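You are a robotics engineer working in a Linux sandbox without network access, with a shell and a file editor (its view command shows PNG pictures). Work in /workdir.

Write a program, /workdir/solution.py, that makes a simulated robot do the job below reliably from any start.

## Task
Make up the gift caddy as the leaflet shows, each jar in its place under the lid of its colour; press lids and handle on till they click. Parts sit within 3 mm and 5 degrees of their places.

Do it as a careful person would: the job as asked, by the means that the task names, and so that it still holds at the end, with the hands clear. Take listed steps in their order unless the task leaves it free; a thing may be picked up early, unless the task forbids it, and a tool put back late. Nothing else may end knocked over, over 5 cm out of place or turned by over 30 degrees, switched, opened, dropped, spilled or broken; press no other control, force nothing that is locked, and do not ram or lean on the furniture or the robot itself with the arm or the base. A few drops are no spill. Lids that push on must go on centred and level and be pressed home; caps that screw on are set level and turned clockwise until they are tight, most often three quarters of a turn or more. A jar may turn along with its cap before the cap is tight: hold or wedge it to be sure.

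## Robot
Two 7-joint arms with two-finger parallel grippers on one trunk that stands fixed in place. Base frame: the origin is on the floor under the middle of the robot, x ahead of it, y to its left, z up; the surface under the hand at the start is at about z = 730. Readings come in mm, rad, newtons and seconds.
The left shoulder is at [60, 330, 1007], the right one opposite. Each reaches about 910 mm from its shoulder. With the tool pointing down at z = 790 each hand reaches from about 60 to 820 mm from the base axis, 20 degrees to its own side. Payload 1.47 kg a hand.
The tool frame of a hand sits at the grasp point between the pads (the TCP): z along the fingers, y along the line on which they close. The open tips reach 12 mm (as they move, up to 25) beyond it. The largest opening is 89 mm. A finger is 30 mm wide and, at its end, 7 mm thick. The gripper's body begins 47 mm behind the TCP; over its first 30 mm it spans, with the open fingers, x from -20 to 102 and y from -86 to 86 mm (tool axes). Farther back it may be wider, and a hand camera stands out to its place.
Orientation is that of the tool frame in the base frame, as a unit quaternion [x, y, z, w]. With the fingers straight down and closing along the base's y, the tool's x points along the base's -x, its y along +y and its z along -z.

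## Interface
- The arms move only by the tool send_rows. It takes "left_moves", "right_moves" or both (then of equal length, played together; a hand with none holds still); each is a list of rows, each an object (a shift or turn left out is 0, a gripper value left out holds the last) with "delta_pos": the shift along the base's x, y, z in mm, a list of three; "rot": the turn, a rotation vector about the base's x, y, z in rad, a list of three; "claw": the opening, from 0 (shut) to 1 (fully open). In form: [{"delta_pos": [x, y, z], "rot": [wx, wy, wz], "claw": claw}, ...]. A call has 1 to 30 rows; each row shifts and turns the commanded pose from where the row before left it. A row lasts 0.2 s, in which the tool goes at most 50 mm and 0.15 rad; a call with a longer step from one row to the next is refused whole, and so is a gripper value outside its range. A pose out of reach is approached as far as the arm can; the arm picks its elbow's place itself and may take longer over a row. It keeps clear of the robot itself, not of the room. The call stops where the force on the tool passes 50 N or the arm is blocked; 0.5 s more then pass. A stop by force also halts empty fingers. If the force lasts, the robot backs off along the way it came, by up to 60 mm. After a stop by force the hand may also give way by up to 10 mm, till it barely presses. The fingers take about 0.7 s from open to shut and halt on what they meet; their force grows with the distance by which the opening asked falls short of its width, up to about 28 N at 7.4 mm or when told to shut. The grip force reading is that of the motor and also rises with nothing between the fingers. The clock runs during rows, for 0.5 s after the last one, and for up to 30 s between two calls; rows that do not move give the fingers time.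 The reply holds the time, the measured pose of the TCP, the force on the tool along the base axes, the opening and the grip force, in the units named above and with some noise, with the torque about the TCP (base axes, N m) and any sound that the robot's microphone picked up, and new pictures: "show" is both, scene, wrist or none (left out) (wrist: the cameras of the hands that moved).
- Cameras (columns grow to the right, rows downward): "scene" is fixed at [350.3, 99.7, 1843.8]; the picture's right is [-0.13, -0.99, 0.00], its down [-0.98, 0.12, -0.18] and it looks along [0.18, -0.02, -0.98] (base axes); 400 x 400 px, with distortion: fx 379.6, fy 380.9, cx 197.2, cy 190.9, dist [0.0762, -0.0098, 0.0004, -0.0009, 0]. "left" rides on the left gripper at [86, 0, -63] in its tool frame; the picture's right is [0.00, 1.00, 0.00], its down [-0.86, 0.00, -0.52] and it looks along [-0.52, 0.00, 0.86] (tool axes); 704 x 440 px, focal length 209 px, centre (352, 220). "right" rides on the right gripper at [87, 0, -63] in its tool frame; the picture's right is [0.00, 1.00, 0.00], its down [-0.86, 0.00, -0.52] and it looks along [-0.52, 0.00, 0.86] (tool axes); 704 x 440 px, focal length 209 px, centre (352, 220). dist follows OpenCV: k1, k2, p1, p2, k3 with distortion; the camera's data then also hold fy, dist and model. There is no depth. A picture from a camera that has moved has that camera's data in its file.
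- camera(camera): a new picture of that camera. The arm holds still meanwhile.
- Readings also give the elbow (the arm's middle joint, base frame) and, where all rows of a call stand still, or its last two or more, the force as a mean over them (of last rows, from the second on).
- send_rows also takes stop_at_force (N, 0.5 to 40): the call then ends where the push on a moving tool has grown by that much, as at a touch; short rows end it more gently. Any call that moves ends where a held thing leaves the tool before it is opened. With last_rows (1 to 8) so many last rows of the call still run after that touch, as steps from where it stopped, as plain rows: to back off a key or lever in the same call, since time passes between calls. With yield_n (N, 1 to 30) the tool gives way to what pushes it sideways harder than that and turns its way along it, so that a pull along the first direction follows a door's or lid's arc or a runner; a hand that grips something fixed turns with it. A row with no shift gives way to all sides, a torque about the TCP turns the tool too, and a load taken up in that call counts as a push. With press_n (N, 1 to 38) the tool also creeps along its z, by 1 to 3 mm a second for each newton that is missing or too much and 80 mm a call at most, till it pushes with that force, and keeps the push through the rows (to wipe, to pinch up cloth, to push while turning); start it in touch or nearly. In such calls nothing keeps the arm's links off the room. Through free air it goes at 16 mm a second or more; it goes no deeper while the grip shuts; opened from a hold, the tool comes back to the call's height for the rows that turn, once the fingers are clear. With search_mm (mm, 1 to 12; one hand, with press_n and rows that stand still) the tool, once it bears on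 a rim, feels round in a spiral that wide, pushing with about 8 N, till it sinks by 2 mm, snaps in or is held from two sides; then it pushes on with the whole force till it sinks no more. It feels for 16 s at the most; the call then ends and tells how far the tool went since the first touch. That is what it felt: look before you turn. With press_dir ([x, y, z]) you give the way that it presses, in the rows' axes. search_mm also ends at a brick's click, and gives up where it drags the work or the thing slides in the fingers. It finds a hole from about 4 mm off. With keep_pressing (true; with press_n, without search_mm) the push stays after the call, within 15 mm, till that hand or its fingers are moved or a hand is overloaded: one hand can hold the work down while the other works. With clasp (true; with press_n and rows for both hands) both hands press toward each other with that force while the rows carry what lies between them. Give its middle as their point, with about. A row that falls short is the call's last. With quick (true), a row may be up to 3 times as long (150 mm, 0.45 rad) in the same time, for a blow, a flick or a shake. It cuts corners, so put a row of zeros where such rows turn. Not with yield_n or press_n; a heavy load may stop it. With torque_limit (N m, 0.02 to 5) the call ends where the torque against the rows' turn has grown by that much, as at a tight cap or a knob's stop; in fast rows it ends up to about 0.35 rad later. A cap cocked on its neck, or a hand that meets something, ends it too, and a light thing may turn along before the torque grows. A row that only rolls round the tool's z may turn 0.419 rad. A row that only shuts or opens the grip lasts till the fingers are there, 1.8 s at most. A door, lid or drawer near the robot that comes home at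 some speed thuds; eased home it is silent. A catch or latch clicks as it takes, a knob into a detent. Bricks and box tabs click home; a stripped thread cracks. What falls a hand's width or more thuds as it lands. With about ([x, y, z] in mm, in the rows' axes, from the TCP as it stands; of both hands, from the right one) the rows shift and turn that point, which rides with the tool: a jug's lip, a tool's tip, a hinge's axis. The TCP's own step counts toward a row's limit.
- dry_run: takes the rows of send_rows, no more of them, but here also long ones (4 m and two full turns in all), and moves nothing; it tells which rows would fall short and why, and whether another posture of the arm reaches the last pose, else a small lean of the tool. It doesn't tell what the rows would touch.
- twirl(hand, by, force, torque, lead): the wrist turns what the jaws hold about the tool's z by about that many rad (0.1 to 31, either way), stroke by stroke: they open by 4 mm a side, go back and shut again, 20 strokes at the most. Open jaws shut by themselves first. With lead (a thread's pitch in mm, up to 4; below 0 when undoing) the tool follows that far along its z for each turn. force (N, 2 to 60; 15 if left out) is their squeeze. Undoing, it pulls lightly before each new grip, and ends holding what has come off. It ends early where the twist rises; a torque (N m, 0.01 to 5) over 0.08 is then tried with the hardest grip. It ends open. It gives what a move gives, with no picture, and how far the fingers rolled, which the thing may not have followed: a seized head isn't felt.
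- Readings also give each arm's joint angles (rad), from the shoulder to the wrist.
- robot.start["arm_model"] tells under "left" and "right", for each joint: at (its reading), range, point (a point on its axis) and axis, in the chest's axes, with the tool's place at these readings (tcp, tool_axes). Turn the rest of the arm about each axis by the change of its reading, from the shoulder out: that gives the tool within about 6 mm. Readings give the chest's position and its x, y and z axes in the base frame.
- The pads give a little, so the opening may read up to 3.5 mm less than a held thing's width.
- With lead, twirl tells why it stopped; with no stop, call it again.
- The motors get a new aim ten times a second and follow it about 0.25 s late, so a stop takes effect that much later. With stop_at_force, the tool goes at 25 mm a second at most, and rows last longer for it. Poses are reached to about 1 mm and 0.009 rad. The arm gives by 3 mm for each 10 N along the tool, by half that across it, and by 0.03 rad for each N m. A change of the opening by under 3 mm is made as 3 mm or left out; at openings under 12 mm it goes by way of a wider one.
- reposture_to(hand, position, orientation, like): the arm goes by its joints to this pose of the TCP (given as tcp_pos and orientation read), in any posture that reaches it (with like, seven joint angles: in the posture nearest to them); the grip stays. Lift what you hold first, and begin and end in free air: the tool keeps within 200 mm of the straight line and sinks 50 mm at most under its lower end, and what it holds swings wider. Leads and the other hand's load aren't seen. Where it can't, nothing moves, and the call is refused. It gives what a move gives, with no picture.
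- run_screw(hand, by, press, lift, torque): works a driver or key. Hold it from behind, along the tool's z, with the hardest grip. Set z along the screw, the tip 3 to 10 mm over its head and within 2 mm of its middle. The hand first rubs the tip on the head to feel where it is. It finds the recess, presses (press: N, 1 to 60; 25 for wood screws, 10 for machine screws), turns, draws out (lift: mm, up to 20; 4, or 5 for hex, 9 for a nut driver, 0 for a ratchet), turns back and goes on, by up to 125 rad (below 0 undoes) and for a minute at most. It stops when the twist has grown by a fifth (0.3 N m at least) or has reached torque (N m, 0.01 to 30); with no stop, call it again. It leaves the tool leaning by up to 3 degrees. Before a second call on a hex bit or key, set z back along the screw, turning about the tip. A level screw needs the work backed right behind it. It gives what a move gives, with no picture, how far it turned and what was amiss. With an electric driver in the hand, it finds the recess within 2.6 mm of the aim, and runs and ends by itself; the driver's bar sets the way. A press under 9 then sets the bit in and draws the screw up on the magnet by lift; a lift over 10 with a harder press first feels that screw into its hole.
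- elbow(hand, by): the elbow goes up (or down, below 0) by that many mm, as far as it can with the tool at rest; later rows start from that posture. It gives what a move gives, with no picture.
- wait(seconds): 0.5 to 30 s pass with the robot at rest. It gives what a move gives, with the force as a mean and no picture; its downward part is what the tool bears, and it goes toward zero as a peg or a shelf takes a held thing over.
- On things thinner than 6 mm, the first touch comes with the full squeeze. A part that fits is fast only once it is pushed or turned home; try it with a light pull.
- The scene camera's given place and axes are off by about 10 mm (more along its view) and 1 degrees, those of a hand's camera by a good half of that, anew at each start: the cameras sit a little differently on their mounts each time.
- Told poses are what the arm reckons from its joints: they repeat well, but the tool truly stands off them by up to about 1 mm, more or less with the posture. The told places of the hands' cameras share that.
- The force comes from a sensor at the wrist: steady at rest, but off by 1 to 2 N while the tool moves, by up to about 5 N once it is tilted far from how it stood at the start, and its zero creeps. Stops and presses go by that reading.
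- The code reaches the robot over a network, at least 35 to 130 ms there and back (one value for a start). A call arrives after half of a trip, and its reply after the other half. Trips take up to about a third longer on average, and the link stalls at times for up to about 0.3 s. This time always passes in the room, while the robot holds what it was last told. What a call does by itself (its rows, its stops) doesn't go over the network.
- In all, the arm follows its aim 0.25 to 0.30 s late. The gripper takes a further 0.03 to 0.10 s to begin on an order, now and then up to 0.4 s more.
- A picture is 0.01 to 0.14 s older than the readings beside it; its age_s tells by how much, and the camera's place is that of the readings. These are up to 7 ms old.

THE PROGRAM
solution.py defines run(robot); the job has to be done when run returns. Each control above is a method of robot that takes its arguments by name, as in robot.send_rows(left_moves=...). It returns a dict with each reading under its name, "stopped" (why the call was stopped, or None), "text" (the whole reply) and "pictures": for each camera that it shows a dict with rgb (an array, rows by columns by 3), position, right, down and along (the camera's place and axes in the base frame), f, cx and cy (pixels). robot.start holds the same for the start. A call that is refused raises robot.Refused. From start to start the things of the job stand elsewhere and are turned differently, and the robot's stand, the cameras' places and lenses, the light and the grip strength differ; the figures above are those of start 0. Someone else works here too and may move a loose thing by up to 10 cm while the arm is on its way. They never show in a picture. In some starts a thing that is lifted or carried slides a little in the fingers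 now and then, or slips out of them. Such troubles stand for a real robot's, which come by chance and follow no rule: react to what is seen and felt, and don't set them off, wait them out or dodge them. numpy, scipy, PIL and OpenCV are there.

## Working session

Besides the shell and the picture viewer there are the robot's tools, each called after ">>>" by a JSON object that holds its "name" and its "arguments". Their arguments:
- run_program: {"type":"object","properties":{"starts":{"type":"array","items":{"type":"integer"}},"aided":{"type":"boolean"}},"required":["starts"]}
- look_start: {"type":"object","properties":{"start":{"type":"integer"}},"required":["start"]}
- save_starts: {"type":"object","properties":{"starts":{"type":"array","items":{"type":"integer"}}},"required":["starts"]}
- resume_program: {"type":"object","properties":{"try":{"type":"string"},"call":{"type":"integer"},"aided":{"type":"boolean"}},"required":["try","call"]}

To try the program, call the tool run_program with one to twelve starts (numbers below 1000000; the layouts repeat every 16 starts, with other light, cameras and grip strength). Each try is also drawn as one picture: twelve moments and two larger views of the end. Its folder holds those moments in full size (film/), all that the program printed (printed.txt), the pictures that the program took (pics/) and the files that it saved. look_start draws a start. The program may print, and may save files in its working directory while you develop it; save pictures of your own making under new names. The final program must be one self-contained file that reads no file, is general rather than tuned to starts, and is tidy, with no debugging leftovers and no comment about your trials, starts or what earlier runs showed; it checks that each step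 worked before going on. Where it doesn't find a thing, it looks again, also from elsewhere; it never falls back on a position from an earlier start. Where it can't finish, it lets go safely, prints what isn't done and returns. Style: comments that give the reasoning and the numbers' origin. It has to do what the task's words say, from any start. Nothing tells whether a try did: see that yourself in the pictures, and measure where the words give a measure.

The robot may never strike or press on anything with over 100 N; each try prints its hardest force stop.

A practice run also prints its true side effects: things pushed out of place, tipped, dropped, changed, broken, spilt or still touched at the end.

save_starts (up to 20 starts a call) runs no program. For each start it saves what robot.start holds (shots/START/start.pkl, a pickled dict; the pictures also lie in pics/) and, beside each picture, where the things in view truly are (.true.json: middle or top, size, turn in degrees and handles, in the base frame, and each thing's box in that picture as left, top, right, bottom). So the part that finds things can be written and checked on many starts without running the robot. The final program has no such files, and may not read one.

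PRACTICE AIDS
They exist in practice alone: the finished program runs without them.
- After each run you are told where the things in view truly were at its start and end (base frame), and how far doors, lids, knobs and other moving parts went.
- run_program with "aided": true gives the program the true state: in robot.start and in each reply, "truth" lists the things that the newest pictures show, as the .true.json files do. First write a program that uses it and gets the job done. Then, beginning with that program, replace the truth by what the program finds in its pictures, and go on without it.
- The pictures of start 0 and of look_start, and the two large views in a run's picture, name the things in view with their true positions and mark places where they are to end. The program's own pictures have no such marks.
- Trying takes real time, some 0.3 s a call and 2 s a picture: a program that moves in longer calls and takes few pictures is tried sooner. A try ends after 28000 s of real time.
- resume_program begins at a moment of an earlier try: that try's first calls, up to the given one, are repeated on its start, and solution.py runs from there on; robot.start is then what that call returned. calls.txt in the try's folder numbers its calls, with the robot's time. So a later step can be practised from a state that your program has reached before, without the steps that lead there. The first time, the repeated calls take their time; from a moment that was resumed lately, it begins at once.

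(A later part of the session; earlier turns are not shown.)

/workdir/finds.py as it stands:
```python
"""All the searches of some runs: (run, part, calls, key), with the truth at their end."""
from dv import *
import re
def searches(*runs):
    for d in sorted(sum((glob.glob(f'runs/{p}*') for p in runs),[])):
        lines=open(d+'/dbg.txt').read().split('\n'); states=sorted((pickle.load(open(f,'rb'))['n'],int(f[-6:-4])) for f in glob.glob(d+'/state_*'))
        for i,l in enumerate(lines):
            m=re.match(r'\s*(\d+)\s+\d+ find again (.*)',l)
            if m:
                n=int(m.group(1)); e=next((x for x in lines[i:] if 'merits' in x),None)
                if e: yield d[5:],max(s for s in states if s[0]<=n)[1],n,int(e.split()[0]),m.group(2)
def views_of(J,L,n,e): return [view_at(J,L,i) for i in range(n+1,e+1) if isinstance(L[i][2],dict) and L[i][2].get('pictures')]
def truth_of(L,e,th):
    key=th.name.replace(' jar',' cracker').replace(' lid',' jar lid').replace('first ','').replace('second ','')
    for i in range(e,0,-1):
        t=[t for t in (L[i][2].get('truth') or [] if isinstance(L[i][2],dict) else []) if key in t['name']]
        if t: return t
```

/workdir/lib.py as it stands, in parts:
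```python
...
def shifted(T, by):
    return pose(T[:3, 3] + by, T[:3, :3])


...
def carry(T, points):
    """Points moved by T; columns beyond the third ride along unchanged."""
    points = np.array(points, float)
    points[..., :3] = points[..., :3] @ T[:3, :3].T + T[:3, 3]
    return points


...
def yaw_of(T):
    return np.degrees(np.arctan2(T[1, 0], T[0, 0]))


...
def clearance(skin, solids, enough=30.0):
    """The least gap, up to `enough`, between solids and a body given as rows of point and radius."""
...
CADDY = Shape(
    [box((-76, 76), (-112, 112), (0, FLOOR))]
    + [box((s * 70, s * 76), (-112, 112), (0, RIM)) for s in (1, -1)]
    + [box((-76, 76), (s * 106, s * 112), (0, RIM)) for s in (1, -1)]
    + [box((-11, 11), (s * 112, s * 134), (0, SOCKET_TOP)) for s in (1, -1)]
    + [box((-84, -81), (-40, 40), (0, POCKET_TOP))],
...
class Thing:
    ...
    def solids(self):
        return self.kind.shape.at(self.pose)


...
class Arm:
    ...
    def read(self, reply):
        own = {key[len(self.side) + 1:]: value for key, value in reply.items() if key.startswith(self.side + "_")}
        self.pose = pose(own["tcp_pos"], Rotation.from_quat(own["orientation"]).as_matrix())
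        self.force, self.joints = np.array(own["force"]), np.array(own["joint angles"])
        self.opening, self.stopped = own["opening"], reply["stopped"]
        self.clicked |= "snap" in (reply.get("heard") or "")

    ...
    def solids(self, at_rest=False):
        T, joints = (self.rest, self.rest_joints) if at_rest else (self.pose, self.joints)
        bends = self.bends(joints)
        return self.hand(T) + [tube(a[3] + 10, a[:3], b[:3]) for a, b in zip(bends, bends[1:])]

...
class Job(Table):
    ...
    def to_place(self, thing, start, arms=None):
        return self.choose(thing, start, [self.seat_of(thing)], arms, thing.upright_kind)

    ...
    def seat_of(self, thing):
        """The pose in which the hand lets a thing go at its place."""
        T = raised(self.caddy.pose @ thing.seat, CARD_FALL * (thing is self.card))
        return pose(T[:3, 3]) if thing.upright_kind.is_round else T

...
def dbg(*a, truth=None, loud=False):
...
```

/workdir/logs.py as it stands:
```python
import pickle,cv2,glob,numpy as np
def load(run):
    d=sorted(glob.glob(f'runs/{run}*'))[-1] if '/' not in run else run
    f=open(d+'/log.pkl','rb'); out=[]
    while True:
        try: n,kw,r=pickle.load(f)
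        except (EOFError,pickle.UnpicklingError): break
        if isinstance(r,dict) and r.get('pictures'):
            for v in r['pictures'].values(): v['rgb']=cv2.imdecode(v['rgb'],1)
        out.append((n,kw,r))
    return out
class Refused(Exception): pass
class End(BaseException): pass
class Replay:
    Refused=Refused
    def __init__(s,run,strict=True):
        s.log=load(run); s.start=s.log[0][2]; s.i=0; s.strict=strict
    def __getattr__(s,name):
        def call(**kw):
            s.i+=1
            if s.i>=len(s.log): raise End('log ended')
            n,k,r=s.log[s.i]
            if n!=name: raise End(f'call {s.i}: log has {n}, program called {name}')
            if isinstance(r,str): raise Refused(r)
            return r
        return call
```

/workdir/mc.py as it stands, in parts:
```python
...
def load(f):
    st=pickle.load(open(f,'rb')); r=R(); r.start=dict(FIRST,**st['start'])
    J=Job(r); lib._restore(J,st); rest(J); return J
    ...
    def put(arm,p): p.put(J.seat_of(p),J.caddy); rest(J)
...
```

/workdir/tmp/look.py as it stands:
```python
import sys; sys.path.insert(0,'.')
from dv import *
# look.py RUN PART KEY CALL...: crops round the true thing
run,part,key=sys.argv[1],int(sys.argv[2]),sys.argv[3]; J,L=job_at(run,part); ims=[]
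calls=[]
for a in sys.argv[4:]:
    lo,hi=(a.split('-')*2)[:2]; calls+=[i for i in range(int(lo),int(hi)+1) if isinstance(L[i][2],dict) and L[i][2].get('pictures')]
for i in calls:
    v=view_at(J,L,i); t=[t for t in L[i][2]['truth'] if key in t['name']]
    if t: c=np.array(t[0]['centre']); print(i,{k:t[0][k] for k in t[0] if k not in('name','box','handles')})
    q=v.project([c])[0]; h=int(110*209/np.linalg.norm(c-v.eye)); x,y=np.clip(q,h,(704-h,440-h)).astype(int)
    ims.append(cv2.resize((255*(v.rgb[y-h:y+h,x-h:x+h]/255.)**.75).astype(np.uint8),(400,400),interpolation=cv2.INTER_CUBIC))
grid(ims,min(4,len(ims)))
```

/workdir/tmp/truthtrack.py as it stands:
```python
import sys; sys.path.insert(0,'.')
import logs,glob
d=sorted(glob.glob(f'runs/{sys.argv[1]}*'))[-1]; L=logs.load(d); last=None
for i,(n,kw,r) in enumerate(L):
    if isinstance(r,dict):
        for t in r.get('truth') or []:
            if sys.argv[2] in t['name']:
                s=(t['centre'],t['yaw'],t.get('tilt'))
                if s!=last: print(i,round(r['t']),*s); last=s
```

```bash
cd /workdir && cat src/35_kit.py src/80_planning.py; python tmp/look.py 027_start19 0 'long div' 43-50
```

```text
# ---------------------------------------------------------------- the kit
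# Each thing's frame has its origin in the middle of its underside, z up. Flat parts and the handle
# run along their x. The caddy's x points away from its card pocket. Sizes are measured on the parts.

TABLE = 730.0
STAND_FLOOR = 4.0       # dividers, card and handle wait in stands, this far above the table


def plate(length, thick, height, notches=(), from_top=True, printed=()):
    """A flat part on edge; each notch is 5 mm wide and reaches half way through its height."""
    a, b = length / 2, thick / 2
    ends = [-a] + [x + side * 2.5 for x in notches for side in (-1, 1)] + [a]
    cut, whole = (height, 0) if from_top else (0, height)
    edges = [line((x, -b, z), (x, b, z), spacing=1) for x in (-a, a) for z in (0, height)]
    for y in (-b, b):
        edges += [line((-a, y, cut), (-a, y, whole), (a, y, whole), (a, y, cut))]
        edges += [line((x0, y, cut), (x1, y, cut)) for x0, x1 in zip(ends[::2], ends[1::2])]
        edges += [line((x, y, cut), (x, y, height / 2)) for x in ends[1:-1]]
    return Shape([box((-a, a), (-b, b), (0, height))], edges + list(printed))


def block(x, y, z):
    """A box with all its edges."""
    posts = [line((i, j, z[0]), (i, j, z[1])) for i in x for j in y]
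    return Shape([box(x, y, z)], posts + [rectangle(x, y, level) for level in z])


LONG_DIVIDER = plate(210, 4, 40, (-36, 36))
SHORT_DIVIDER = plate(138, 4, 40, (0,), from_top=False)
RACK = Shape([box((-65, 65), (-55, 55), (-STAND_FLOOR, 0))]
             + [box((s * 40, s * 62), (-52, 52), (0, 14)) for s in (1, -1)], [rectangle((-65, 65), (-55, 55), -2)])
RACK_SLOTS = (LONG_DIVIDER, pose((0, 40, 0))), (SHORT_DIVIDER, pose()), (SHORT_DIVIDER, pose((0, -40, 0)))
CARD = plate(70, 3, 68)                         # printed on its -y face
CARD_STAND = block((-30, 30), (-12, 12), (-STAND_FLOOR, 14.5))

FLOOR, RIM = 6.0, 46.0                          # heights of the caddy's floor and of its walls
SOCKET_Y, SOCKET_TOP = 123.0, 40.0
POCKET_FLOOR, POCKET_TOP = 4.0, 20.0
CADDY = Shape(
    [box((-76, 76), (-112, 112), (0, FLOOR))]
    + [box((s * 70, s * 76), (-112, 112), (0, RIM)) for s in (1, -1)]
    + [box((-76, 76), (s * 106, s * 112), (0, RIM)) for s in (1, -1)]
    + [box((-11, 11), (s * 112, s * 134), (0, SOCKET_TOP)) for s in (1, -1)]
    + [box((-84, -81), (-40, 40), (0, POCKET_TOP))],
    [rectangle((-76, 76), (-112, 112), RIM), rectangle((-70, 70), (-106, 106), RIM),
     rectangle((-76, 76), (-112, 112), 0, spacing=6)]
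    + [line((x, y, 0), (x, y, RIM)) for x in (-76, 76) for y in (-112, 112)]
    + [line((-11, s * 112, SOCKET_TOP), (-11, s * 134, SOCKET_TOP), (11, s * 134, SOCKET_TOP),
            (11, s * 112, SOCKET_TOP)) for s in (1, -1)]
    + [circle(5.8, SOCKET_TOP, y=s * SOCKET_Y) for s in (1, -1)])

JAR_RADIUS, JAR_HEIGHT = 27.2, 70.0
BAND = (31.0, 56.5)                             # the coloured label round the clear jar
LYING_JAR = Shape([cylinder(JAR_RADIUS, 0, 58), cylinder(24.3, 58, JAR_HEIGHT)],
                  [circle(JAR_RADIUS, z) for z in BAND] + [rod(JAR_RADIUS, (0, 0, BAND[0]), (0, 0, BAND[1]))],
                  [cylinder(JAR_RADIUS, BAND[0], BAND[1] - 0.5)])
# Its clear rim and foot show only from above.
JAR, UPTURNED_JAR = (Shape(LYING_JAR.solids, [LYING_JAR.edges, circle(radius, z, spacing=2)], LYING_JAR.opaque)
                     for radius, z in ((24.3, JAR_HEIGHT), (27, 0)))
CRACKERS = cylinder(16, 57, 58).coat(4, [2])    # where its filling is seen from above, either way up

# A lid is 58 by 14 mm; its edges are rounded, so its outline lies a little inside that.
LID_HEIGHT = 14.0
LID = Shape([cylinder(28.2, 0, 13)], [circle(28.8, 12.8, spacing=2), circle(28.3, 0)])

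BAR = 135.5                                     # height of the handle's grip


def bow(bend=34.5, wire=4.8):
    """The handle's two bent rods, each from a foot up and over to the grip."""
    arc = [(SOCKET_Y - bend + bend * np.cos(a), 0, BAR - bend + bend * np.sin(a)) for a in np.linspace(0, np.pi / 2, 5)]
    half = np.array([(SOCKET_Y, 0, 0), *arc, (43, 0, BAR)])
    sides = half, half * (-1, 1, 1)
    solids = [tube(wire, a, b) for side in sides for a, b in zip(side, side[1:])]
    edges = [rod(wire, *side) for side in sides] + [circle(wire, 0, x=side[0, 0], spacing=1.5) for side in sides]
    return Shape(solids, edges)


HANDLE = bow() + block((-43, 43), (-7.7, 7.7), (BAR - 7.7, BAR + 7.7))
HANDLE_STAND = Shape(
    [box((-140, 140), (-15, 15), (-STAND_FLOOR, 0))] + [tube(12, (x, 0, 0), (x, 0, 35.5)) for x in (-123, 123)],
    [rectangle((-140, 140), (-15, 15), -2)] + [circle(11.8, 35.5, x=x) for x in (-123, 123)])

# The leaflet's board stands in its frame's x-z plane and leans back with it.
LEAFLET = Shape([box((-213, 213), (-3, 8), (0, 480))], [line((-210, 0, 300), (-210, 0, 4), (210, 0, 4), (210, 0, 300))])


# ---------------------------------------------------------------- planning

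RISE = 45.0     # things are reached and left by at least this much of straight way up
SLIDE = 20.0    # about as far as a thing can slide down between the pads and still be held
# Where one hand can hold a thing for the other to take: between the shoulders, above all else.
MEETINGS = [standing(x, y, TABLE + 170) @ turn for x, y in ((480, 0), (480, 90), (540, 40)) for turn in ANY_WAY[::2]]
DRAG = 50.0     # a stroke of the fingertips; after a longer one they would run off a rolling jar
HOVER = SLIDE + 8       # how far above its surroundings a load waits for the last look


def strain(arm, T, opening, obstacles, spare):
    """How awkward it is for the hand to come straight down to T; infinite if it can't, with some
    mm and degrees to spare."""
    twist = abs(wrapped(yaw_of(T) - arm.bearing(T[:3, 3])))
    lean = 180 - tilt_of(T)
    # The last joint turns by 172 degrees either way; a leaning hand's camera meets the arm sooner.
    if twist + spare > (168 if lean < 10 else 133) or not (arm.reaches(T, spare) and arm.reaches(backed(T, RISE), spare)):
        return np.inf
    gap = 12.0
    for height in (0, 15, RISE):
        gap = clearance(carry(backed(T, height), hand_skin(opening)), obstacles, gap)
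        if gap < 0.1 + spare / 3:
            return np.inf
    return 14 / gap + twist / 45 + lean / 12 + max(0, arm.linkage.stretch(raised(T, RISE)) - 590) / 10


def easiest(arm, poses, grasp, opening, obstacles, count, spare=3):
    """The easiest few of a thing's poses at which the hand can hold it by this grasp, with their strain."""
    rated = sorted(((strain(arm, T @ grasp, opening, obstacles, spare), T) for T in poses), key=lambda pair: pair[0])
    fitting = ((cost, T) for cost, T in rated if cost < np.inf
               and any(clearance(arm.links(q), obstacles) > spare for q in arm.linkage.postures(T @ grasp)))
    return list(itertools.islice(fitting, count))


def can_close(T, kind, obstacles):
    """Whether nothing else stands between the fingers when they come to grip a thing."""
    return all(clearance(carry(T, hand_skin(opening)), obstacles, 1) > 0 for opening in range(kind.width, kind.gaps[0], 6))


def drawn_in(arm, T, by=0):
    """T, drawn toward the table's front middle by some mm, or as far as the arm's reach demands."""
    inward = unit(np.r_[300 - T[0, 3], -T[1, 3], 0])
    return shifted(T, inward * max(by, 1.3 * (arm.linkage.stretch(T) + 2 - arm.FARTHEST)))


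def straight(arm, joints, *poses):
    """The joints every 25 mm on a straight way from pose to pose; None if the arm can't follow."""
    way = [joints]
    for A, B in zip(poses, poses[1:]):
        for share in np.linspace(0, 1, steps_between(A, B, 25) + 1)[1:]:
            way.append(arm.linkage.follow(way[-1], between(A, B, share)))
            if way[-1] is None:
                return None
    return way


@dataclasses.dataclass
class Way:
    up: list                # the poses up to where the hand crosses over
    down: list              # the poses from where it has crossed
    joints: np.ndarray      # the arm's joints when it has crossed
    swings: bool            # whether it crosses by the joints rather than in a straight line


def route(arm, joints, start, goal, skin, obstacles, swings, then=(), like=None):
    """The lowest clear way from start to goal that goes up, across and down, and from which the arm
    can go straight on to some further poses; None if there is none. A swing by the joints gets more
    room, since its way is less exactly known, and must keep a load upright; it ends in a posture
    like the given joints, else in one of the usual ones."""
    margin = 22 if swings else 9

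    def tools(way):
        return [arm.linkage.forward(q)[0] for q in way]

    def gap(way):
        return min(clearance(carry(T, skin), obstacles) for T in tools(way))

    def room(way):
        return min(clearance(arm.links(q), obstacles) for q in way)

    def crossings(q, A, B):
        if not swings:
            yield straight(arm, q, A, B)
            return
        for end in arm.linkage.postures(B) if like is None else (straight(arm, like, goal, B) or [])[-1:]:
            way = list(np.linspace(q, end, int(np.abs(end - q).max() / 0.04) + 2))
            if not arm.load or all(T[2, :3] @ start[2, :3] > 0.93 for T in tools(way)):
                yield way

    for inset, rise in itertools.product((0, 60, 130), (0, 15, 30, 50, 75, 100, 130, 165, 200, 240)):
        level = min(start[2, 3], goal[2, 3]) + rise
        up, down = ([raised(T, min(RISE, height)), drawn_in(arm, raised(T, height), inset)]
                    for T in (start, goal) for height in [max(0, level - T[2, 3])])
        if min(clearance(carry(T, skin), obstacles) for T in (up[1], down[1])) < margin:
            continue
        lifting = straight(arm, joints, start, up[0])
        rising = lifting and straight(arm, lifting[-1], *up)
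        for crossing in crossings(rising[-1], up[1], down[1]) if rising else ():
            sinking = crossing and gap(crossing) > margin - 2 and straight(arm, crossing[-1], down[1], down[0])
            ending = sinking and straight(arm, sinking[-1], down[0], goal, *then)
            if (ending and gap(rising[1:] + sinking) > 0
                    and room(lifting + rising + crossing + sinking + ending) > min(0, room([joints]) - 2)):
                return Way(up, [down[1], down[0], goal], crossing[-1], swings)
    return None


@dataclasses.dataclass
class Choice:
    """How to take a thing."""
    arm: Arm
    kind: Kind
    grasp: np.ndarray       # the tool's pose in the thing's frame ...
    turn: np.ndarray        # ... after this turn of the thing, which leaves it the same
    joints: np.ndarray      # the posture in which the arm comes above it
    goal: np.ndarray        # the pose that it can then be brought to


def outlook(target, bearing, slope, distance):
    """The tool's pose from which its camera sees the target along a bearing, at `slope` degrees
    from straight down. The target then shows in the upper half of the picture, clear of the fingers."""
    ray, axes = tool_axes(bearing, slope)[:, 2], tool_axes(bearing, slope + 8)
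    return pose(target - distance * ray - axes @ CAMERA_AT, axes)


def outlooks(arm, target, aside):
    """Poses for a look at a target, the best first: steeply from the front, or flatly from some
    degrees aside, which shows heights."""
    return [outlook(target, arm.bearing(target) + aside * share, slope, distance)
            for share in (1, 0.5) for slope in ((35, 25, 15) if aside else (15, 28, 40)) for distance in (290, 350)]
45 {'centre': [637.0, 87.0, 770.0], 'size': [210.0, 4.0, 40.0], 'yaw': -91.0, 'tilt': 0, 'foot_top_z': [750.0, 790.0]}
47 {'centre': [637.0, 87.0, 770.0], 'size': [210.0, 4.0, 40.0], 'yaw': -91.0, 'tilt': 0, 'foot_top_z': [750.0, 790.0]}
```

View /workdir/v/a.png

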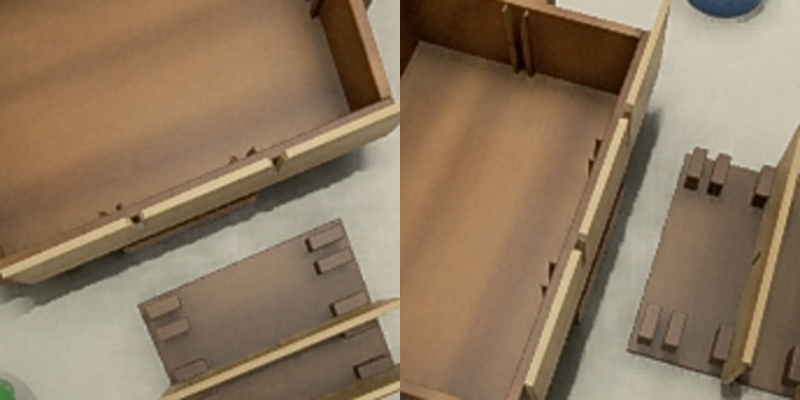

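```bash
cd /workdir && python mkcases.py 027 2>&1 | tail; ls tmp/cases | grep 027 | tr '\n' ' '; export OMP_NUM_THREADS=1; (python t_find.py 027 -0 -a > tmp/o0.txt &) ; python t_find.py 027 -1 -a > tmp/o1.txt; sleep 20; cat tmp/o0.txt tmp/o1.txt | sort
```

```text
no truth 027_start16 212 handle
no truth 027_start18 244 handle
no truth 027_start18 264 handle
no truth 027_start23 390 handle
no truth 027_start23 434 handle
no truth 027_start28 230 handle
no truth 027_start30 274 handle
no truth 027_start30 331 handle
027_start16_049.pkl 027_start16_089.pkl 027_start16_127.pkl 027_start16_181.pkl 027_start16_197.pkl 027_start18_080.pkl 027_start18_128.pkl 027_start18_168.pkl 027_start18_217.pkl 027_start19_051.pkl 027_start19_120.pkl 027_start19_162.pkl 027_start19_182.pkl 027_start19_206.pkl 027_start19_259.pkl 027_start19_277.pkl 027_start23_049.pkl 027_start23_106.pkl 027_start23_207.pkl 027_start23_327.pkl 027_start23_346.pkl 027_start28_050.pkl 027_start28_086.pkl 027_start28_146.pkl 027_start28_200.pkl 027_start30_049.pkl 027_start30_095.pkl 027_start30_125.pkl 027_start30_161.pkl 027_start30_220.pkl 027_start30_257.pkl 027_start30_311.pkl 027_16_049 long divider (590, 79, 754) 0 m 0.69 e 3 tilt 1 8s  88
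027_16_089 first short divider (566, 62, 759) 7 m 0.72 e 2 tilt 7 7s  111
027_16_127 second short divider (528, 79, 748) 90 m 0.69 e 2 tilt 89 6s  105
027_16_181 card (814, 272, 745) 98 m 0.65 e 242 tilt 0 4s BAD 234
027_16_197 card (814, 272, 745) 98 m 0.49 e 193 tilt 0 3s BAD 122
027_18_080 long divider (582, 71, 748) 90 m 0.77 e 2 tilt 90 8s  19
027_18_128 caddy (752, 7, 753) 0 m 0.69 e 3 tilt 0 10s  177
027_18_168 first short divider (616, 47, 743) 90 m 0.68 e 2 tilt 90 7s  140
027_18_217 card (782, 288, 746) 111 m 0.44 e 198 tilt 0 4s BAD 155
027_19_051 long divider (637, 87, 770) 0 m 0.01 e 243 tilt 121 8s BAD 297
027_19_120 first short divider (553, 84, 761) 7 m 0.38 e 86 tilt 40 4s BAD 154
027_19_162 second short divider (563, 78, 754) 49 m 0.60 e 2 tilt 51 6s  129
027_19_182 second short divider (560, 76, 754) 33 m 0.70 e 2 tilt 32 6s  34
027_19_206 second short divider (532, 67, 748) 90 m 0.74 e 1 tilt 90 6s  67
027_19_259 card (779, 317, 745) 111 m 0.43 e 252 tilt 0 4s BAD 227
027_19_277 handle (660, -290, 807) 0 m 0.57 e 1 tilt 0 1s  85
027_23_049 long divider (653, 67, 778) 12 m 0.00 e 68 tilt 0 11s BAD 50
027_23_106 first short divider (585, 69, 748) 90 m 0.70 e 2 tilt 89 6s  122
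027_23_207 second short divider (691, 106, 762) 82 m 0.29 e 76 tilt 141 6s BAD 205
027_23_327 card (751, 246, 731) 90 m 0.47 e 248 tilt 0 4s BAD 254
027_23_346 card (751, 246, 731) 90 m 0.00 e 107 tilt 0 5s BAD 411
027_28_050 long divider (591, 80, 754) 0 m 0.57 e 1 tilt 1 7s  89
027_28_086 first short divider (597, 87, 748) 90 m 0.58 e 1 tilt 89 6s  130
027_28_146 second short divider (527, 81, 748) 90 m 0.69 e 0 tilt 88 6s  103
027_28_200 card (811, 318, 768) 2 m 0.70 e 1 tilt 0 4s  101
027_30_049 long divider (616, 78, 741) 117 m 0.67 e 3 tilt 118 8s  113
027_30_095 long divider (451, -42, 732) 90 m 0.76 e 2 tilt 96 7s  264
027_30_125 long divider (464, -21, 732) 90 m 0.74 e 1 tilt 91 8s  106
027_30_161 first short divider (587, 103, 748) 90 m 0.61 e 2 tilt 91 7s  117
027_30_220 second short divider (516, 74, 766) 0 m 0.75 e 2 tilt 0 6s  96
027_30_257 card (783, 293, 746) 115 m 0.48 e 149 tilt 0 4s BAD 213
027_30_311 pink lid (557, -25, 737) 0 m 0.60 e 0 tilt 180 1s BAD 180
good 12
good 8
```

```bash
cd /workdir && cat > tmp/caddymoves.py <<'E'
import sys; sys.path.insert(0,'.')
import logs,glob,numpy as np,pickle,os
n=0
for d in sorted(glob.glob('runs/01[2-9]*')+glob.glob('runs/02*')):
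    if not os.path.exists(d+'/dbg.txt'): continue
    T=open(d+'/dbg.txt').read().split('\n'); n+=1
    m=[l[:3].strip()+':'+l.split('the ')[1].split(' has')[0] for l in T if 'has been moved' in l]
    c=[l[10:60] for l in T if 'found caddy' in l]
    if m: print(d[5:],*m[:6],*c[:2],sep='; ')
print(n)
E
python tmp/caddymoves.py; awk '$1>=80 && $1<=146' runs/027_start18/dbg.txt | grep -v -E "candidate|scores" | cut -c1-160
```

```text
013_start1; 110:yellow jar; 118:yellow jar
013_start3; 327:card
016_start4; 116:yellow jar
016_start5; 141:yellow jar
016_start6; 92:second short divider; 101:second short divider
017_start10; 378:caddy
017_start14; 258:blue lid
017_start15; 194:yellow lid
017_start2; 206:red lid
018_start17; 43:caddy
018_start21; 233:pink lid
018_start25; 154:pink jar
018_start26; 254:green lid
018_start27; 345:caddy
018_start31; 164:orange jar
019_start17; 319:caddy
019_start19; 319:caddy
019_start27; 45:caddy; 319:caddy
019_start28; 285:caddy
021_start30; 54:long divider
022_start17; 44:caddy; 157:pink jar
022_start25; 121:yellow jar
022_start28; 175:pink jar
023_start20; 199:yellow jar; 209:yellow jar; 217:yellow jar; 225:yellow jar; 233:yellow jar; 241:yellow jar
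023_start25; 196:yellow jar
023_start34; 170:red jar
024_start22; 116:caddy; 150:red jar; 242:blue jar; found caddy 0 [ 738.   71.  730.]  ERR [ 0.5  0.8 
024_start27; 178:green jar; 275:red lid
025_start19; 283:green jar; 428:pink jar
025_start22; 73:caddy; 110:caddy; 144:caddy; 163:caddy; 191:red jar; found caddy 0 [ 738.   72.  730.]  ERR [-1.3 -0.3 ; found caddy 0 [ 741.   72.  730.]  ERR [ 1.9 -0.5 
025_start29; 239:green jar; 261:green jar; 309:green jar; 592:green lid
026_start33; 175:yellow jar; 223:yellow jar; 501:red lid
027_start16; 190:card
027_start18; 134:caddy; found caddy 0 [ 756.    4.  730.]  ERR [ 0.1 -2.  
027_start23; 339:card
027_start30; 86:long divider; 118:long divider; 143:long divider; 143:long divider; 304:pink lid
86
 80   176   merits long divider [0.76, 0.76, 0.77, 0.77, 0.78]  ERR [-0.3 -1.3  0.9]
 89   203   merits long divider [0.71, 0.72, 0.73, 0.74, 0.75]  ERR [ 0.1 -1.3  0.3]
 89   203 found long divider 91 [ 562.   71.  749.]  ERR [ 0.1 -1.3  0.3]
 89   203 long divider: right cost 17.1 tilt 36 x -9 yaw 0 -> 81 [ 0.6 -0.1  0.2  2.2 -0.8  0.6  1.3]
 89   203 long divider: left cost 14.1 tilt 0 x 0 yaw 0 -> -99 [ 0.7  0.2 -0.   1.8  0.   1.2  0.7]
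 89   203 long divider: left cost 24.5 tilt 1 x 88 yaw -95 -> -30 [ 0.3  0.5  0.   1.8  0.   0.8 -1.4]
 94   220   fit long divider: 0.79 [-0.3  0.8  0. ] [ 0.   0.   0.1]  ERR [-0.1 -0.5  0.3]
 96   225   gripped 40.0 [ 0.3 -0.  -2.2] [ 0.2 -0.1 -0.2]
 98   231 long divider: right cost 18.8 tilt 24 x -4 yaw -30 -> 81 [ 1.   0.4 -0.   1.6 -0.4  1.2  1.6]
101   237   fit long divider: 0.65 [ 1.2  1.8 -1.4] [ 1.1  1.3  1.5]  ERR [ 0.5  2.  -1.9]
101   237 long divider: right cost 18.4 tilt 22 x -4 yaw -29 -> 81 [ 1.   0.4 -0.   1.6 -0.4  1.2  1.6]
106   248   fit long divider: 0.81 [-0.1 -1.7  0. ] [-0.  -0.  -1.3]  ERR [ 0.4  0.3 -1.9]
112   263   gripped 4.1 [-0.5  0.   0.4] [ 0.1  0.3 -0.5]
118   277   in hand 2 0.82 0.82  [-0.3 -2.2  2.7]  ERR [-0.1  2.1 -1.2]
118   277   held  ERR [-0.5 -0.8  1.5]
118   277   fit caddy: 0.11 [ 8.7  3.   0. ] [ 0.   0.   0.3]  ERR [-38.6  61.2   0. ]
118   277 find again caddy
128   300   merits caddy [0.55, 0.56, 0.57, 0.64, 0.75]  ERR [ 0.8 -2.5  0. ]
134   320   merits caddy [0.46, 0.51, 0.54, 0.6, 0.83]  ERR [ 0.1 -2.   0. ]
134   320 found caddy 0 [ 756.    4.  730.]  ERR [ 0.1 -2.   0. ]
134   320 TROUBLE the caddy has been moved
135   328 TROUBLE the long divider can't be brought to its place
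136   330 TROUBLE the long divider can't be brought to its place
137   332 TROUBLE the long divider can't be brought to its place
138   333 TROUBLE the long divider can't be brought to its place
139   335 TROUBLE the long divider can't be brought to its place
140   336 TROUBLE the long divider can't be brought to its place
141   338 TROUBLE the long divider can't be brought to its place
142   339 TROUBLE the long divider can't be brought to its place
142   339 RESULT FAIL long divider the long divider can't be brought to its place
146   357   lowered [ 0.8 -0.  45.1] [ 0.  -0.1  1.1] True
```

```bash
cd /workdir && cat > tmp/cm.py <<'E'
import sys; sys.path.insert(0,'.')
from mc import *
F=[f for f in sorted(glob.glob('runs/018*/state_00.pkl')+glob.glob('runs/02[2-7]*/state_00.pkl')) if 'room' in pickle.load(open(f,'rb'))]
for seed in range(int(sys.argv[1]),int(sys.argv[2])):
    rng=np.random.default_rng(seed); f=F[rng.integers(len(F))]; J=load(f); T0=J.caddy.pose; S=J.solids(J.caddy)+J.ground[:1]
    for _ in range(200):
        a=rng.uniform(0,6.3); T=shifted(T0,rng.uniform(50,95)*np.array([np.cos(a),np.sin(a),0]))
        if clearance(carry(T,CADDY.skin),S)>3: break
    else: print(seed,'none'); continue
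    J.caddy.put(T); bad=[]; t=time.time()
    for p in J.parts:
        if not J.to_place(p,p.pose): bad.append(p.name[:3]+p.name.split()[-1][0])
        p.put(J.seat_of(p),J.caddy)
    print(seed,f[5:16],T[:2,3].round(),(T-T0)[:2,3].round(),round(yaw_of(T)),bad,round(time.time()-t),flush=True)
E
export OMP_NUM_THREADS=1; (timeout 500 python tmp/cm.py 0 10 > tmp/o0.txt &) ; timeout 500 python tmp/cm.py 10 20 > tmp/o1.txt; sleep 15; cat tmp/o0.txt tmp/o1.txt; grep -h "caddy \[" runs/024_start22/dbg.txt | head -2;  grep -h "caddy \[" runs/017_start10/dbg.txt | head -2; python tmp/truthtrack.py 017_start10 'gift caddy' | tail -3
```

```text
0 026_start37 [715. 128.] [-7. 51.] 1 [] 23
1 023_start25 [757. 118.] [ 16. -62.] -7 ['lond', 'yell', 'oral'] 19
2 026_start37 [762. 133.] [41. 56.] 1 ['hanh'] 18
3 026_start33 [744. 183.] [ 7. 86.] -10 [] 24
4 025_start22 [707.  10.] [-31. -64.] -11 [] 24
5 024_start27 [740.  53.] [ 27. -68.] -8 ['blul'] 22
6 023_start20 [761.  64.] [37. 37.] 0 ['hanh'] 26
7 027_start23 [714. 145.] [10. 63.] -6 [] 28
8 025_start19 [740.   9.] [ 23. -86.] -1 ['pinl'] 22
9 none
10 026_start32 [756.  40.] [ 36. -39.] 0 [] 22
11 018_start24 [729. 155.] [-9. 55.] -2 [] 28
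12 024_start21 [748. 136.] [28. 59.] 1 ['hanh'] 20
13 027_start18 [763.  -3.] [ 54. -67.] -9 ['redl', 'grel'] 20
14 018_start25 [748. 232.] [ 7. 53.] -7 ['oral', 'hanh'] 21
15 027_start23 [754. 148.] [50. 66.] -6 [] 26
16 023_start35 [737.  41.] [ 20. -55.] -1 ['pinl'] 22
17 025_start22 [699.  41.] [-39. -32.] -11 [] 25
18 027_start18 [755. 109.] [46. 45.] -9 ['redl', 'grel'] 20
19 024_start19 [745.  46.] [ 27. -49.] -1 ['pinl'] 22
 33    64 caddy [ 736.9   74.2  730. ] 168.7 0.48
 63   141 caddy [ 737.    73.8  730. ] 168.7 0.47
 33    65 caddy [ 720.5   80.2  730. ] 0.1 0.72
405 776 [713.0, 83.0, 901.0] -90.0 0
413 797 [715.0, 84.0, 770.0] -90.0 1
414 799 [714.0, 85.0, 753.0] -90.0 0
```

```bash
cd /workdir && awk '$1>=168 && $1<=182' runs/027_start18/dbg.txt | grep -v -E "candidate|scores" | cut -c1-160;  awk '$1>=264 && $1<=310' runs/027_start18/dbg.txt | grep -v -E "candidate|scores" | cut -c1-160; cat rp.py; cat src/70_arm.py
```

```text
168   397   merits first short divider [0.68, 0.68, 0.69, 0.69, 0.69]  ERR [ 0.2 -1.8  0.4]
179   428   merits first short divider [0.66, 0.66, 0.66, 0.67, 0.67]  ERR [-0.1 -1.8  0.5]
179   428 found first short divider 90 [ 598.   36.  743.]  ERR [-0.1 -1.8  0.5]
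179   428 first short divider: right cost 21.7 tilt 36 x 17 yaw 0 -> -9 [ 0.2 -0.   0.6  2.2 -0.7  0.6  1.3]
179   428 first short divider: left cost 16.6 tilt 24 x 22 yaw 0 -> -9 [ 0.9  0.  -0.2  2.  -0.4  0.8  1. ]
179   428 first short divider: right cost 19.7 tilt 9 x 20 yaw 117 -> 60 [ 0.6  0.9  0.   1.2  0.2  1.  -1.6]
180   448 TROUBLE the left hand has no clear way
180   448 first short divider: right cost 21.7 tilt 36 x 17 yaw 0 -> -9 [ 0.2 -0.   0.6  2.2 -0.7  0.6  1.3]
180   448 first short divider: left cost 16.6 tilt 24 x 22 yaw 0 -> -9 [ 0.9  0.  -0.2  2.  -0.4  0.8  1. ]
180   448 first short divider: right cost 19.7 tilt 9 x 20 yaw 117 -> 60 [ 0.6  0.9  0.   1.2  0.2  1.  -1.6]
181   468 TROUBLE the left hand has no clear way
181   468 first short divider: right cost 21.7 tilt 36 x 17 yaw 0 -> -9 [ 0.2 -0.   0.6  2.2 -0.7  0.6  1.3]
181   468 first short divider: left cost 16.6 tilt 24 x 22 yaw 0 -> -9 [ 0.9  0.  -0.2  2.  -0.4  0.8  1. ]
181   468 first short divider: right cost 19.7 tilt 9 x 20 yaw 117 -> 60 [ 0.6  0.9  0.   1.2  0.2  1.  -1.6]
182   488 TROUBLE the left hand has no clear way
182   488 first short divider: right cost 21.7 tilt 36 x 17 yaw 0 -> -9 [ 0.2 -0.   0.6  2.2 -0.7  0.6  1.3]
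182   488 first short divider: left cost 16.6 tilt 24 x 22 yaw 0 -> -9 [ 0.9  0.  -0.2  2.  -0.4  0.8  1. ]
182   488 first short divider: right cost 19.7 tilt 9 x 20 yaw 117 -> 60 [ 0.6  0.9  0.   1.2  0.2  1.  -1.6]
264   930 find again handle
271   946   merits handle [0.26, 0.3, 0.36, 0.62, 0.63]
271   946 found handle 89 [ 615. -326.  736.]
271   946 handle: left cost 38.6 tilt 15 x 27 yaw 19 -> -45 [ 0.9  1.1 -0.   0.9 -0.2  1.1  1.3]
275   979   fit handle: 0.77 [-0.5 -1.4  0. ] [-0.  -0.  -0.1]
277   983   gripped 15.9 [-0.8  0.  -0.2] [ 0.   0.1 -0.1]
279   993 handle: right cost 38.1 tilt 30 x -32 yaw 150 -> 81 [ 0.4  0.6 -0.1  0.9  0.5  1.9 -2.1]
283  1000   fit handle: 0.64 [-0.3 -1.   0. ] [-0.5  0.2  0.6]
283  1000 handle: right cost 38.4 tilt 30 x -32 yaw 150 -> 81 [ 0.5  0.6 -0.1  0.9  0.5  2.  -2.1]
290  1015   fit handle: 0.75 [ 0.2  0.1  0. ] [-0.  0.  0.]
296  1026    [stop] stopped (right hand): the held thing left the tool; the commanded pose is now the measured one
296  1026 TROUBLE the left hand didn't get there: stopped (right hand): the held thing left the tool; the commanded pose is now the measured one
297  1029    [heard] thud
298  1031 handle: right cost 34.1 tilt 45 x -38 yaw -30 -> 81 [ 1.1  0.1 -0.1  1.8 -0.8  1.4  1.8]
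302  1038   fit handle: 0.13 [ 1.6 -2.2 -0.1] [ 8.4 -2.2 -2. ]
302  1038 handle: right cost 34.1 tilt 45 x -38 yaw -30 -> 81 [ 1.1  0.1 -0.1  1.8 -0.8  1.4  1.8]
307  1049 TROUBLE the right hand has no clear way
308  1052 handle: right cost 34.1 tilt 45 x -38 yaw -30 -> 81 [ 1.1  0.1 -0.1  1.8 -0.8  1.4  1.8]
"""rp.at(RUN, CALL): replays a try's own program up to a call and gives the present code's Job in that state (cached)."""
import os,types,tempfile,dataclasses
from dv import *
def _tag(t):
    k=t.upright_kind
    return 'up' if t.kind is k else 'fallen' if t.kind is k.fallen else 'spare' if t.kind is k.fallen.spare else 'inv'
def snapshot(m,job):
    st=m._state(job); own=[job.caddy]+job.parts
    st['extra']=[(_tag(t),t.origin,t.lost,0,t.done) for t in own]
    st['arms']=[(a.pose,a.joints,a.opening,own.index(a.load) if a.load else None) for a in job.arms]
    return st
def record(run,calls):
    d=os.path.abspath(sorted(glob.glob(f'runs/{run}*'))[-1]); here=os.getcwd(); R_=logs.Replay(d); box={}
    m=types.ModuleType('old'); import sys; sys.modules['old']=m; exec(compile(open(d+'/solution.py').read(),'old','exec'),m.__dict__)
    class Rob:
        Refused=logs.Refused; start=R_.start
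        def __getattr__(s,name):
            def call(**kw):
                n=m._S['n']-1
                if n in calls: pickle.dump(snapshot(m,box['j']),open(f'{here}/tmp/at_{os.path.basename(d)}_{n}.pkl','wb'))
                if n>=max(calls): raise logs.End('done')
                return getattr(R_,name)(**kw)
            return call
    init=m.Table.__init__
    def grab(j,r): box['j']=j; init(j,r)
    m.Table.__init__=grab; m._Logged._put=lambda *a:None
    os.chdir(tempfile.mkdtemp())
    try: m.run(Rob())
    except logs.End as e:
        if str(e)!='done': print('replay:',e)
    finally: os.chdir(here)
def at(run,call):
    d=sorted(glob.glob(f'runs/{run}*'))[-1]; f=f'tmp/at_{os.path.basename(d)}_{call}.pkl'
    if not os.path.exists(f): record(run,[call])
    st=pickle.load(open(f,'rb')); L=logs.load(d); r=R(); r.start=dict(L[0][2],**st['start'])
    J=Job(r); lib._restore(J,st); own=[J.caddy]+J.parts
    for t,(tag,*rest) in zip(own,st['extra']):
        k=t.upright_kind; t.kind=k if tag=='up' else k.fallen if tag=='fallen' else k.fallen.spare if tag=='spare' else k.fallen.fallen; t.origin,t.lost,_,t.done=rest
    for a,x in zip(J.arms,st["arms"]): a.pose,a.joints,a.opening,k=x; a.load=None if k is None else own[k]
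    return J,L
if __name__=='__main__':
    import sys; record(sys.argv[1],[int(x) for x in sys.argv[2:]])


# ---------------------------------------------------------------- one arm

class Trouble(Exception):
    """A step did not work out."""


class Impasse(Trouble):
    """A step can't be done, so that trying it again is of no use."""


class Arm:
    """Moves one arm and keeps its latest readings. Every move starts from the measured pose, so
    what a stop or a sagging load did to the commanded pose never adds up."""

    FARTHEST, NEAREST = 637.0, 215.0     # shoulder to wrist, with some bend left in the elbow

    def __init__(self, robot, side):
        self.robot, self.side, self.sign = robot, side, 1 if side == "left" else -1
        self.linkage = Linkage(robot.start, side)
        self.rest = pose((350, self.sign * 320, 980), tool_axes(0, 10))
        self.rest_joints = next(self.linkage.postures(self.rest))
        self.load, self.white = None, None
        self.clicked, self.mishaps = False, 0       # since it has gripped its load
        self.read(robot.start)
        self.idle_force = self.force
        told = robot.start["pictures"][side]
        axes = Rotation.from_matrix(np.c_[told["right"], told["down"], told["along"]]).as_matrix()
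        self.mount = inverse(self.pose) @ pose(told["position"], axes)

    def read(self, reply):
        own = {key[len(self.side) + 1:]: value for key, value in reply.items() if key.startswith(self.side + "_")}
        self.pose = pose(own["tcp_pos"], Rotation.from_quat(own["orientation"]).as_matrix())
        self.force, self.joints = np.array(own["force"]), np.array(own["joint angles"])
        self.opening, self.stopped = own["opening"], reply["stopped"]
        self.clicked |= "snap" in (reply.get("heard") or "")

    def send(self, rows, **options):
        for first in range(0, len(rows), 30):
            reply = self.robot.send_rows(**{self.side + "_moves": rows[first:first + 30]}, **options)
            self.read(reply)
            if self.stopped:
                break
        return reply

    def move(self, *goals, step=35.0, guard=None):
        """Goes straight from pose to pose, `step` mm a row; with a guard (N) only until it feels
        that much. Tells whether it went the whole way."""
        if all(steps_between(self.pose, goal, 2.5) == 1 for goal in goals) and not guard:
            return True
        rows = []
        for A, B in zip((self.pose, *goals), goals):
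            count = steps_between(A, B, step)
            rows += [dict(delta_pos=list((B - A)[:3, 3] / count), rot=list(turn_between(A, B) / count))] * count
        self.send(rows, **({"stop_at_force": guard} if guard else {}))
        return not self.stopped

    def swing(self, goal, joints):
        """Goes by the joints, which also puts the elbow in its place. Tells whether it got there."""
        try:
            self.read(self.robot.reposture_to(hand=self.side, position=list(goal[:3, 3]), like=list(joints),
                                              orientation=list(Rotation.from_matrix(goal[:3, :3]).as_quat())))
        except self.robot.Refused:
            return False
        return not self.stopped

    def grip(self, opening):
        if abs(opening - self.opening) > 1.5:
            self.send([dict(claw=min(1.0, opening / WIDE_OPEN))])

    def press(self, most, deepest):
        """Pushes straight down until it hears a click (True), or feels `most` N or has sunk by
        `deepest` mm (False), and eases off again.

        The arm gives about 1 mm for each newton, mostly at its shoulder. So the push is made as a
        turn about the shoulder, and what still pulls sideways is taken out from step to step;
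        otherwise the hand would drag the work along."""
        anchor, lever = self.pose, self.pose[:3, 3] - self.linkage.shoulder
        turn = 3.5 * np.cross(UP, lever) / (lever[:2] @ lever[:2])
        total = np.r_[-(self.force - self.idle_force)[2] * UP, 0, 0, 0]
        while not self.clicked and total[2] > -2 * most - deepest:
            push, off = self.force - self.idle_force, (anchor - self.pose)[:3, 3]
            if push[2] > most or off[2] > deepest:
                break
            shift = np.cross(turn, lever) + (0.7 * off + 0.12 * push) * (1, 1, 0)
            self.send([dict(delta_pos=list(shift), rot=list(turn))])
            total += np.r_[shift, turn]
            dbg("   press", self.force - self.idle_force, (self.pose - anchor)[:3, 3], self.clicked)
            if self.stopped:
                return self.clicked     # a stop eases off by itself
        # The hand stays as deep as it has sunk, or it would lift the work.
        total[2] += max(0, (anchor - self.pose)[2, 3] - 1)
        self.send([dict(delta_pos=list(-total[:3] / 4), rot=list(-total[3:] / 4))] * 4)
        return self.clicked

    def wipe(self, shift):
        """Goes along at 20 mm a second, pressing down with 5 N."""
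        count = int(np.linalg.norm(shift) / 4)
        rows = [dict(delta_pos=[0, 0, 0])] * 4 + [dict(delta_pos=list(shift / count))] * count
        self.send(rows, press_n=5, press_dir=[0, 0, -1], yield_n=15)

    def picture(self):
        # A picture is up to 0.14 s older than its readings, so the hand first comes to rest.
        reply = self.send([dict(delta_pos=[0, 0, 0])] * 2, show="wrist")
        self.idle_force = self.force
        return reply["pictures"][self.side]

    def view(self, picture, tool, hidden_by=()):
        own = [solid.placed(tool) for solid in fingers(self.opening) + HAND_BODY[:1]]
        return View(picture, tool @ self.mount, own + list(hidden_by), self.white)

    def reaches(self, T, spare=0):
        return self.NEAREST + spare < self.linkage.stretch(T) < self.FARTHEST - spare

    def bearing(self, place):
        """The direction (degrees) from the shoulder to a place."""
        out = place - self.linkage.shoulder
        return np.degrees(np.arctan2(out[1], out[0]))

    def bends(self, joints):
        """The arm's course from shoulder to hand as rows of point and radius, as the cameras see
        it. The housings of elbow and wrist stand out along their axes, to the arm's own side."""
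        T, points, axes = self.linkage.forward(joints)
        elbow, wrist, out = points[3], points[5], self.sign * axes
        forearm = out[4] * np.sign(out[4] @ (wrist - elbow))
        return np.array([(*points[1], 62), (*elbow, 60), (*(elbow + 78 * out[3]), 66),
                         (*(wrist - 275 * forearm + 65 * out[3]), 48), (*(wrist - 250 * forearm), 48),
                         (*(wrist - 165 * forearm), 42), (*(wrist + 62 * out[5]), 42), (*wrist, 44),
                         (*carry(T, -self.linkage.wrist_back * UP), 44), (*carry(T, -170 * UP), 44)])

    def links(self, joints):
        """The arm as a string of balls, no more than 35 mm apart."""
        bends = self.bends(joints)
        return np.vstack([np.linspace(a, b, int(np.linalg.norm(b - a) / 35) + 2) for a, b in zip(bends, bends[1:])])

    def hand(self, T=None):
        return [solid.placed(self.pose if T is None else T) for solid in fingers(self.opening) + HAND_BODY + [HAND_CAMERA]]

    def solids(self, at_rest=False):
        T, joints = (self.rest, self.rest_joints) if at_rest else (self.pose, self.joints)
        bends = self.bends(joints)
        return self.hand(T) + [tube(a[3] + 10, a[:3], b[:3]) for a, b in zip(bends, bends[1:])]

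    def skin(self, slide=0):
        """The hand with what it holds, in the tool frame; the load also as if it had slid down."""
        held = [carry(inverse(self.pose) @ raised(self.load.pose, -by), self.load.kind.shape.skin)
                for by in {0, slide} if self.load]
        return np.vstack([hand_skin(round(self.opening))] + held)
```

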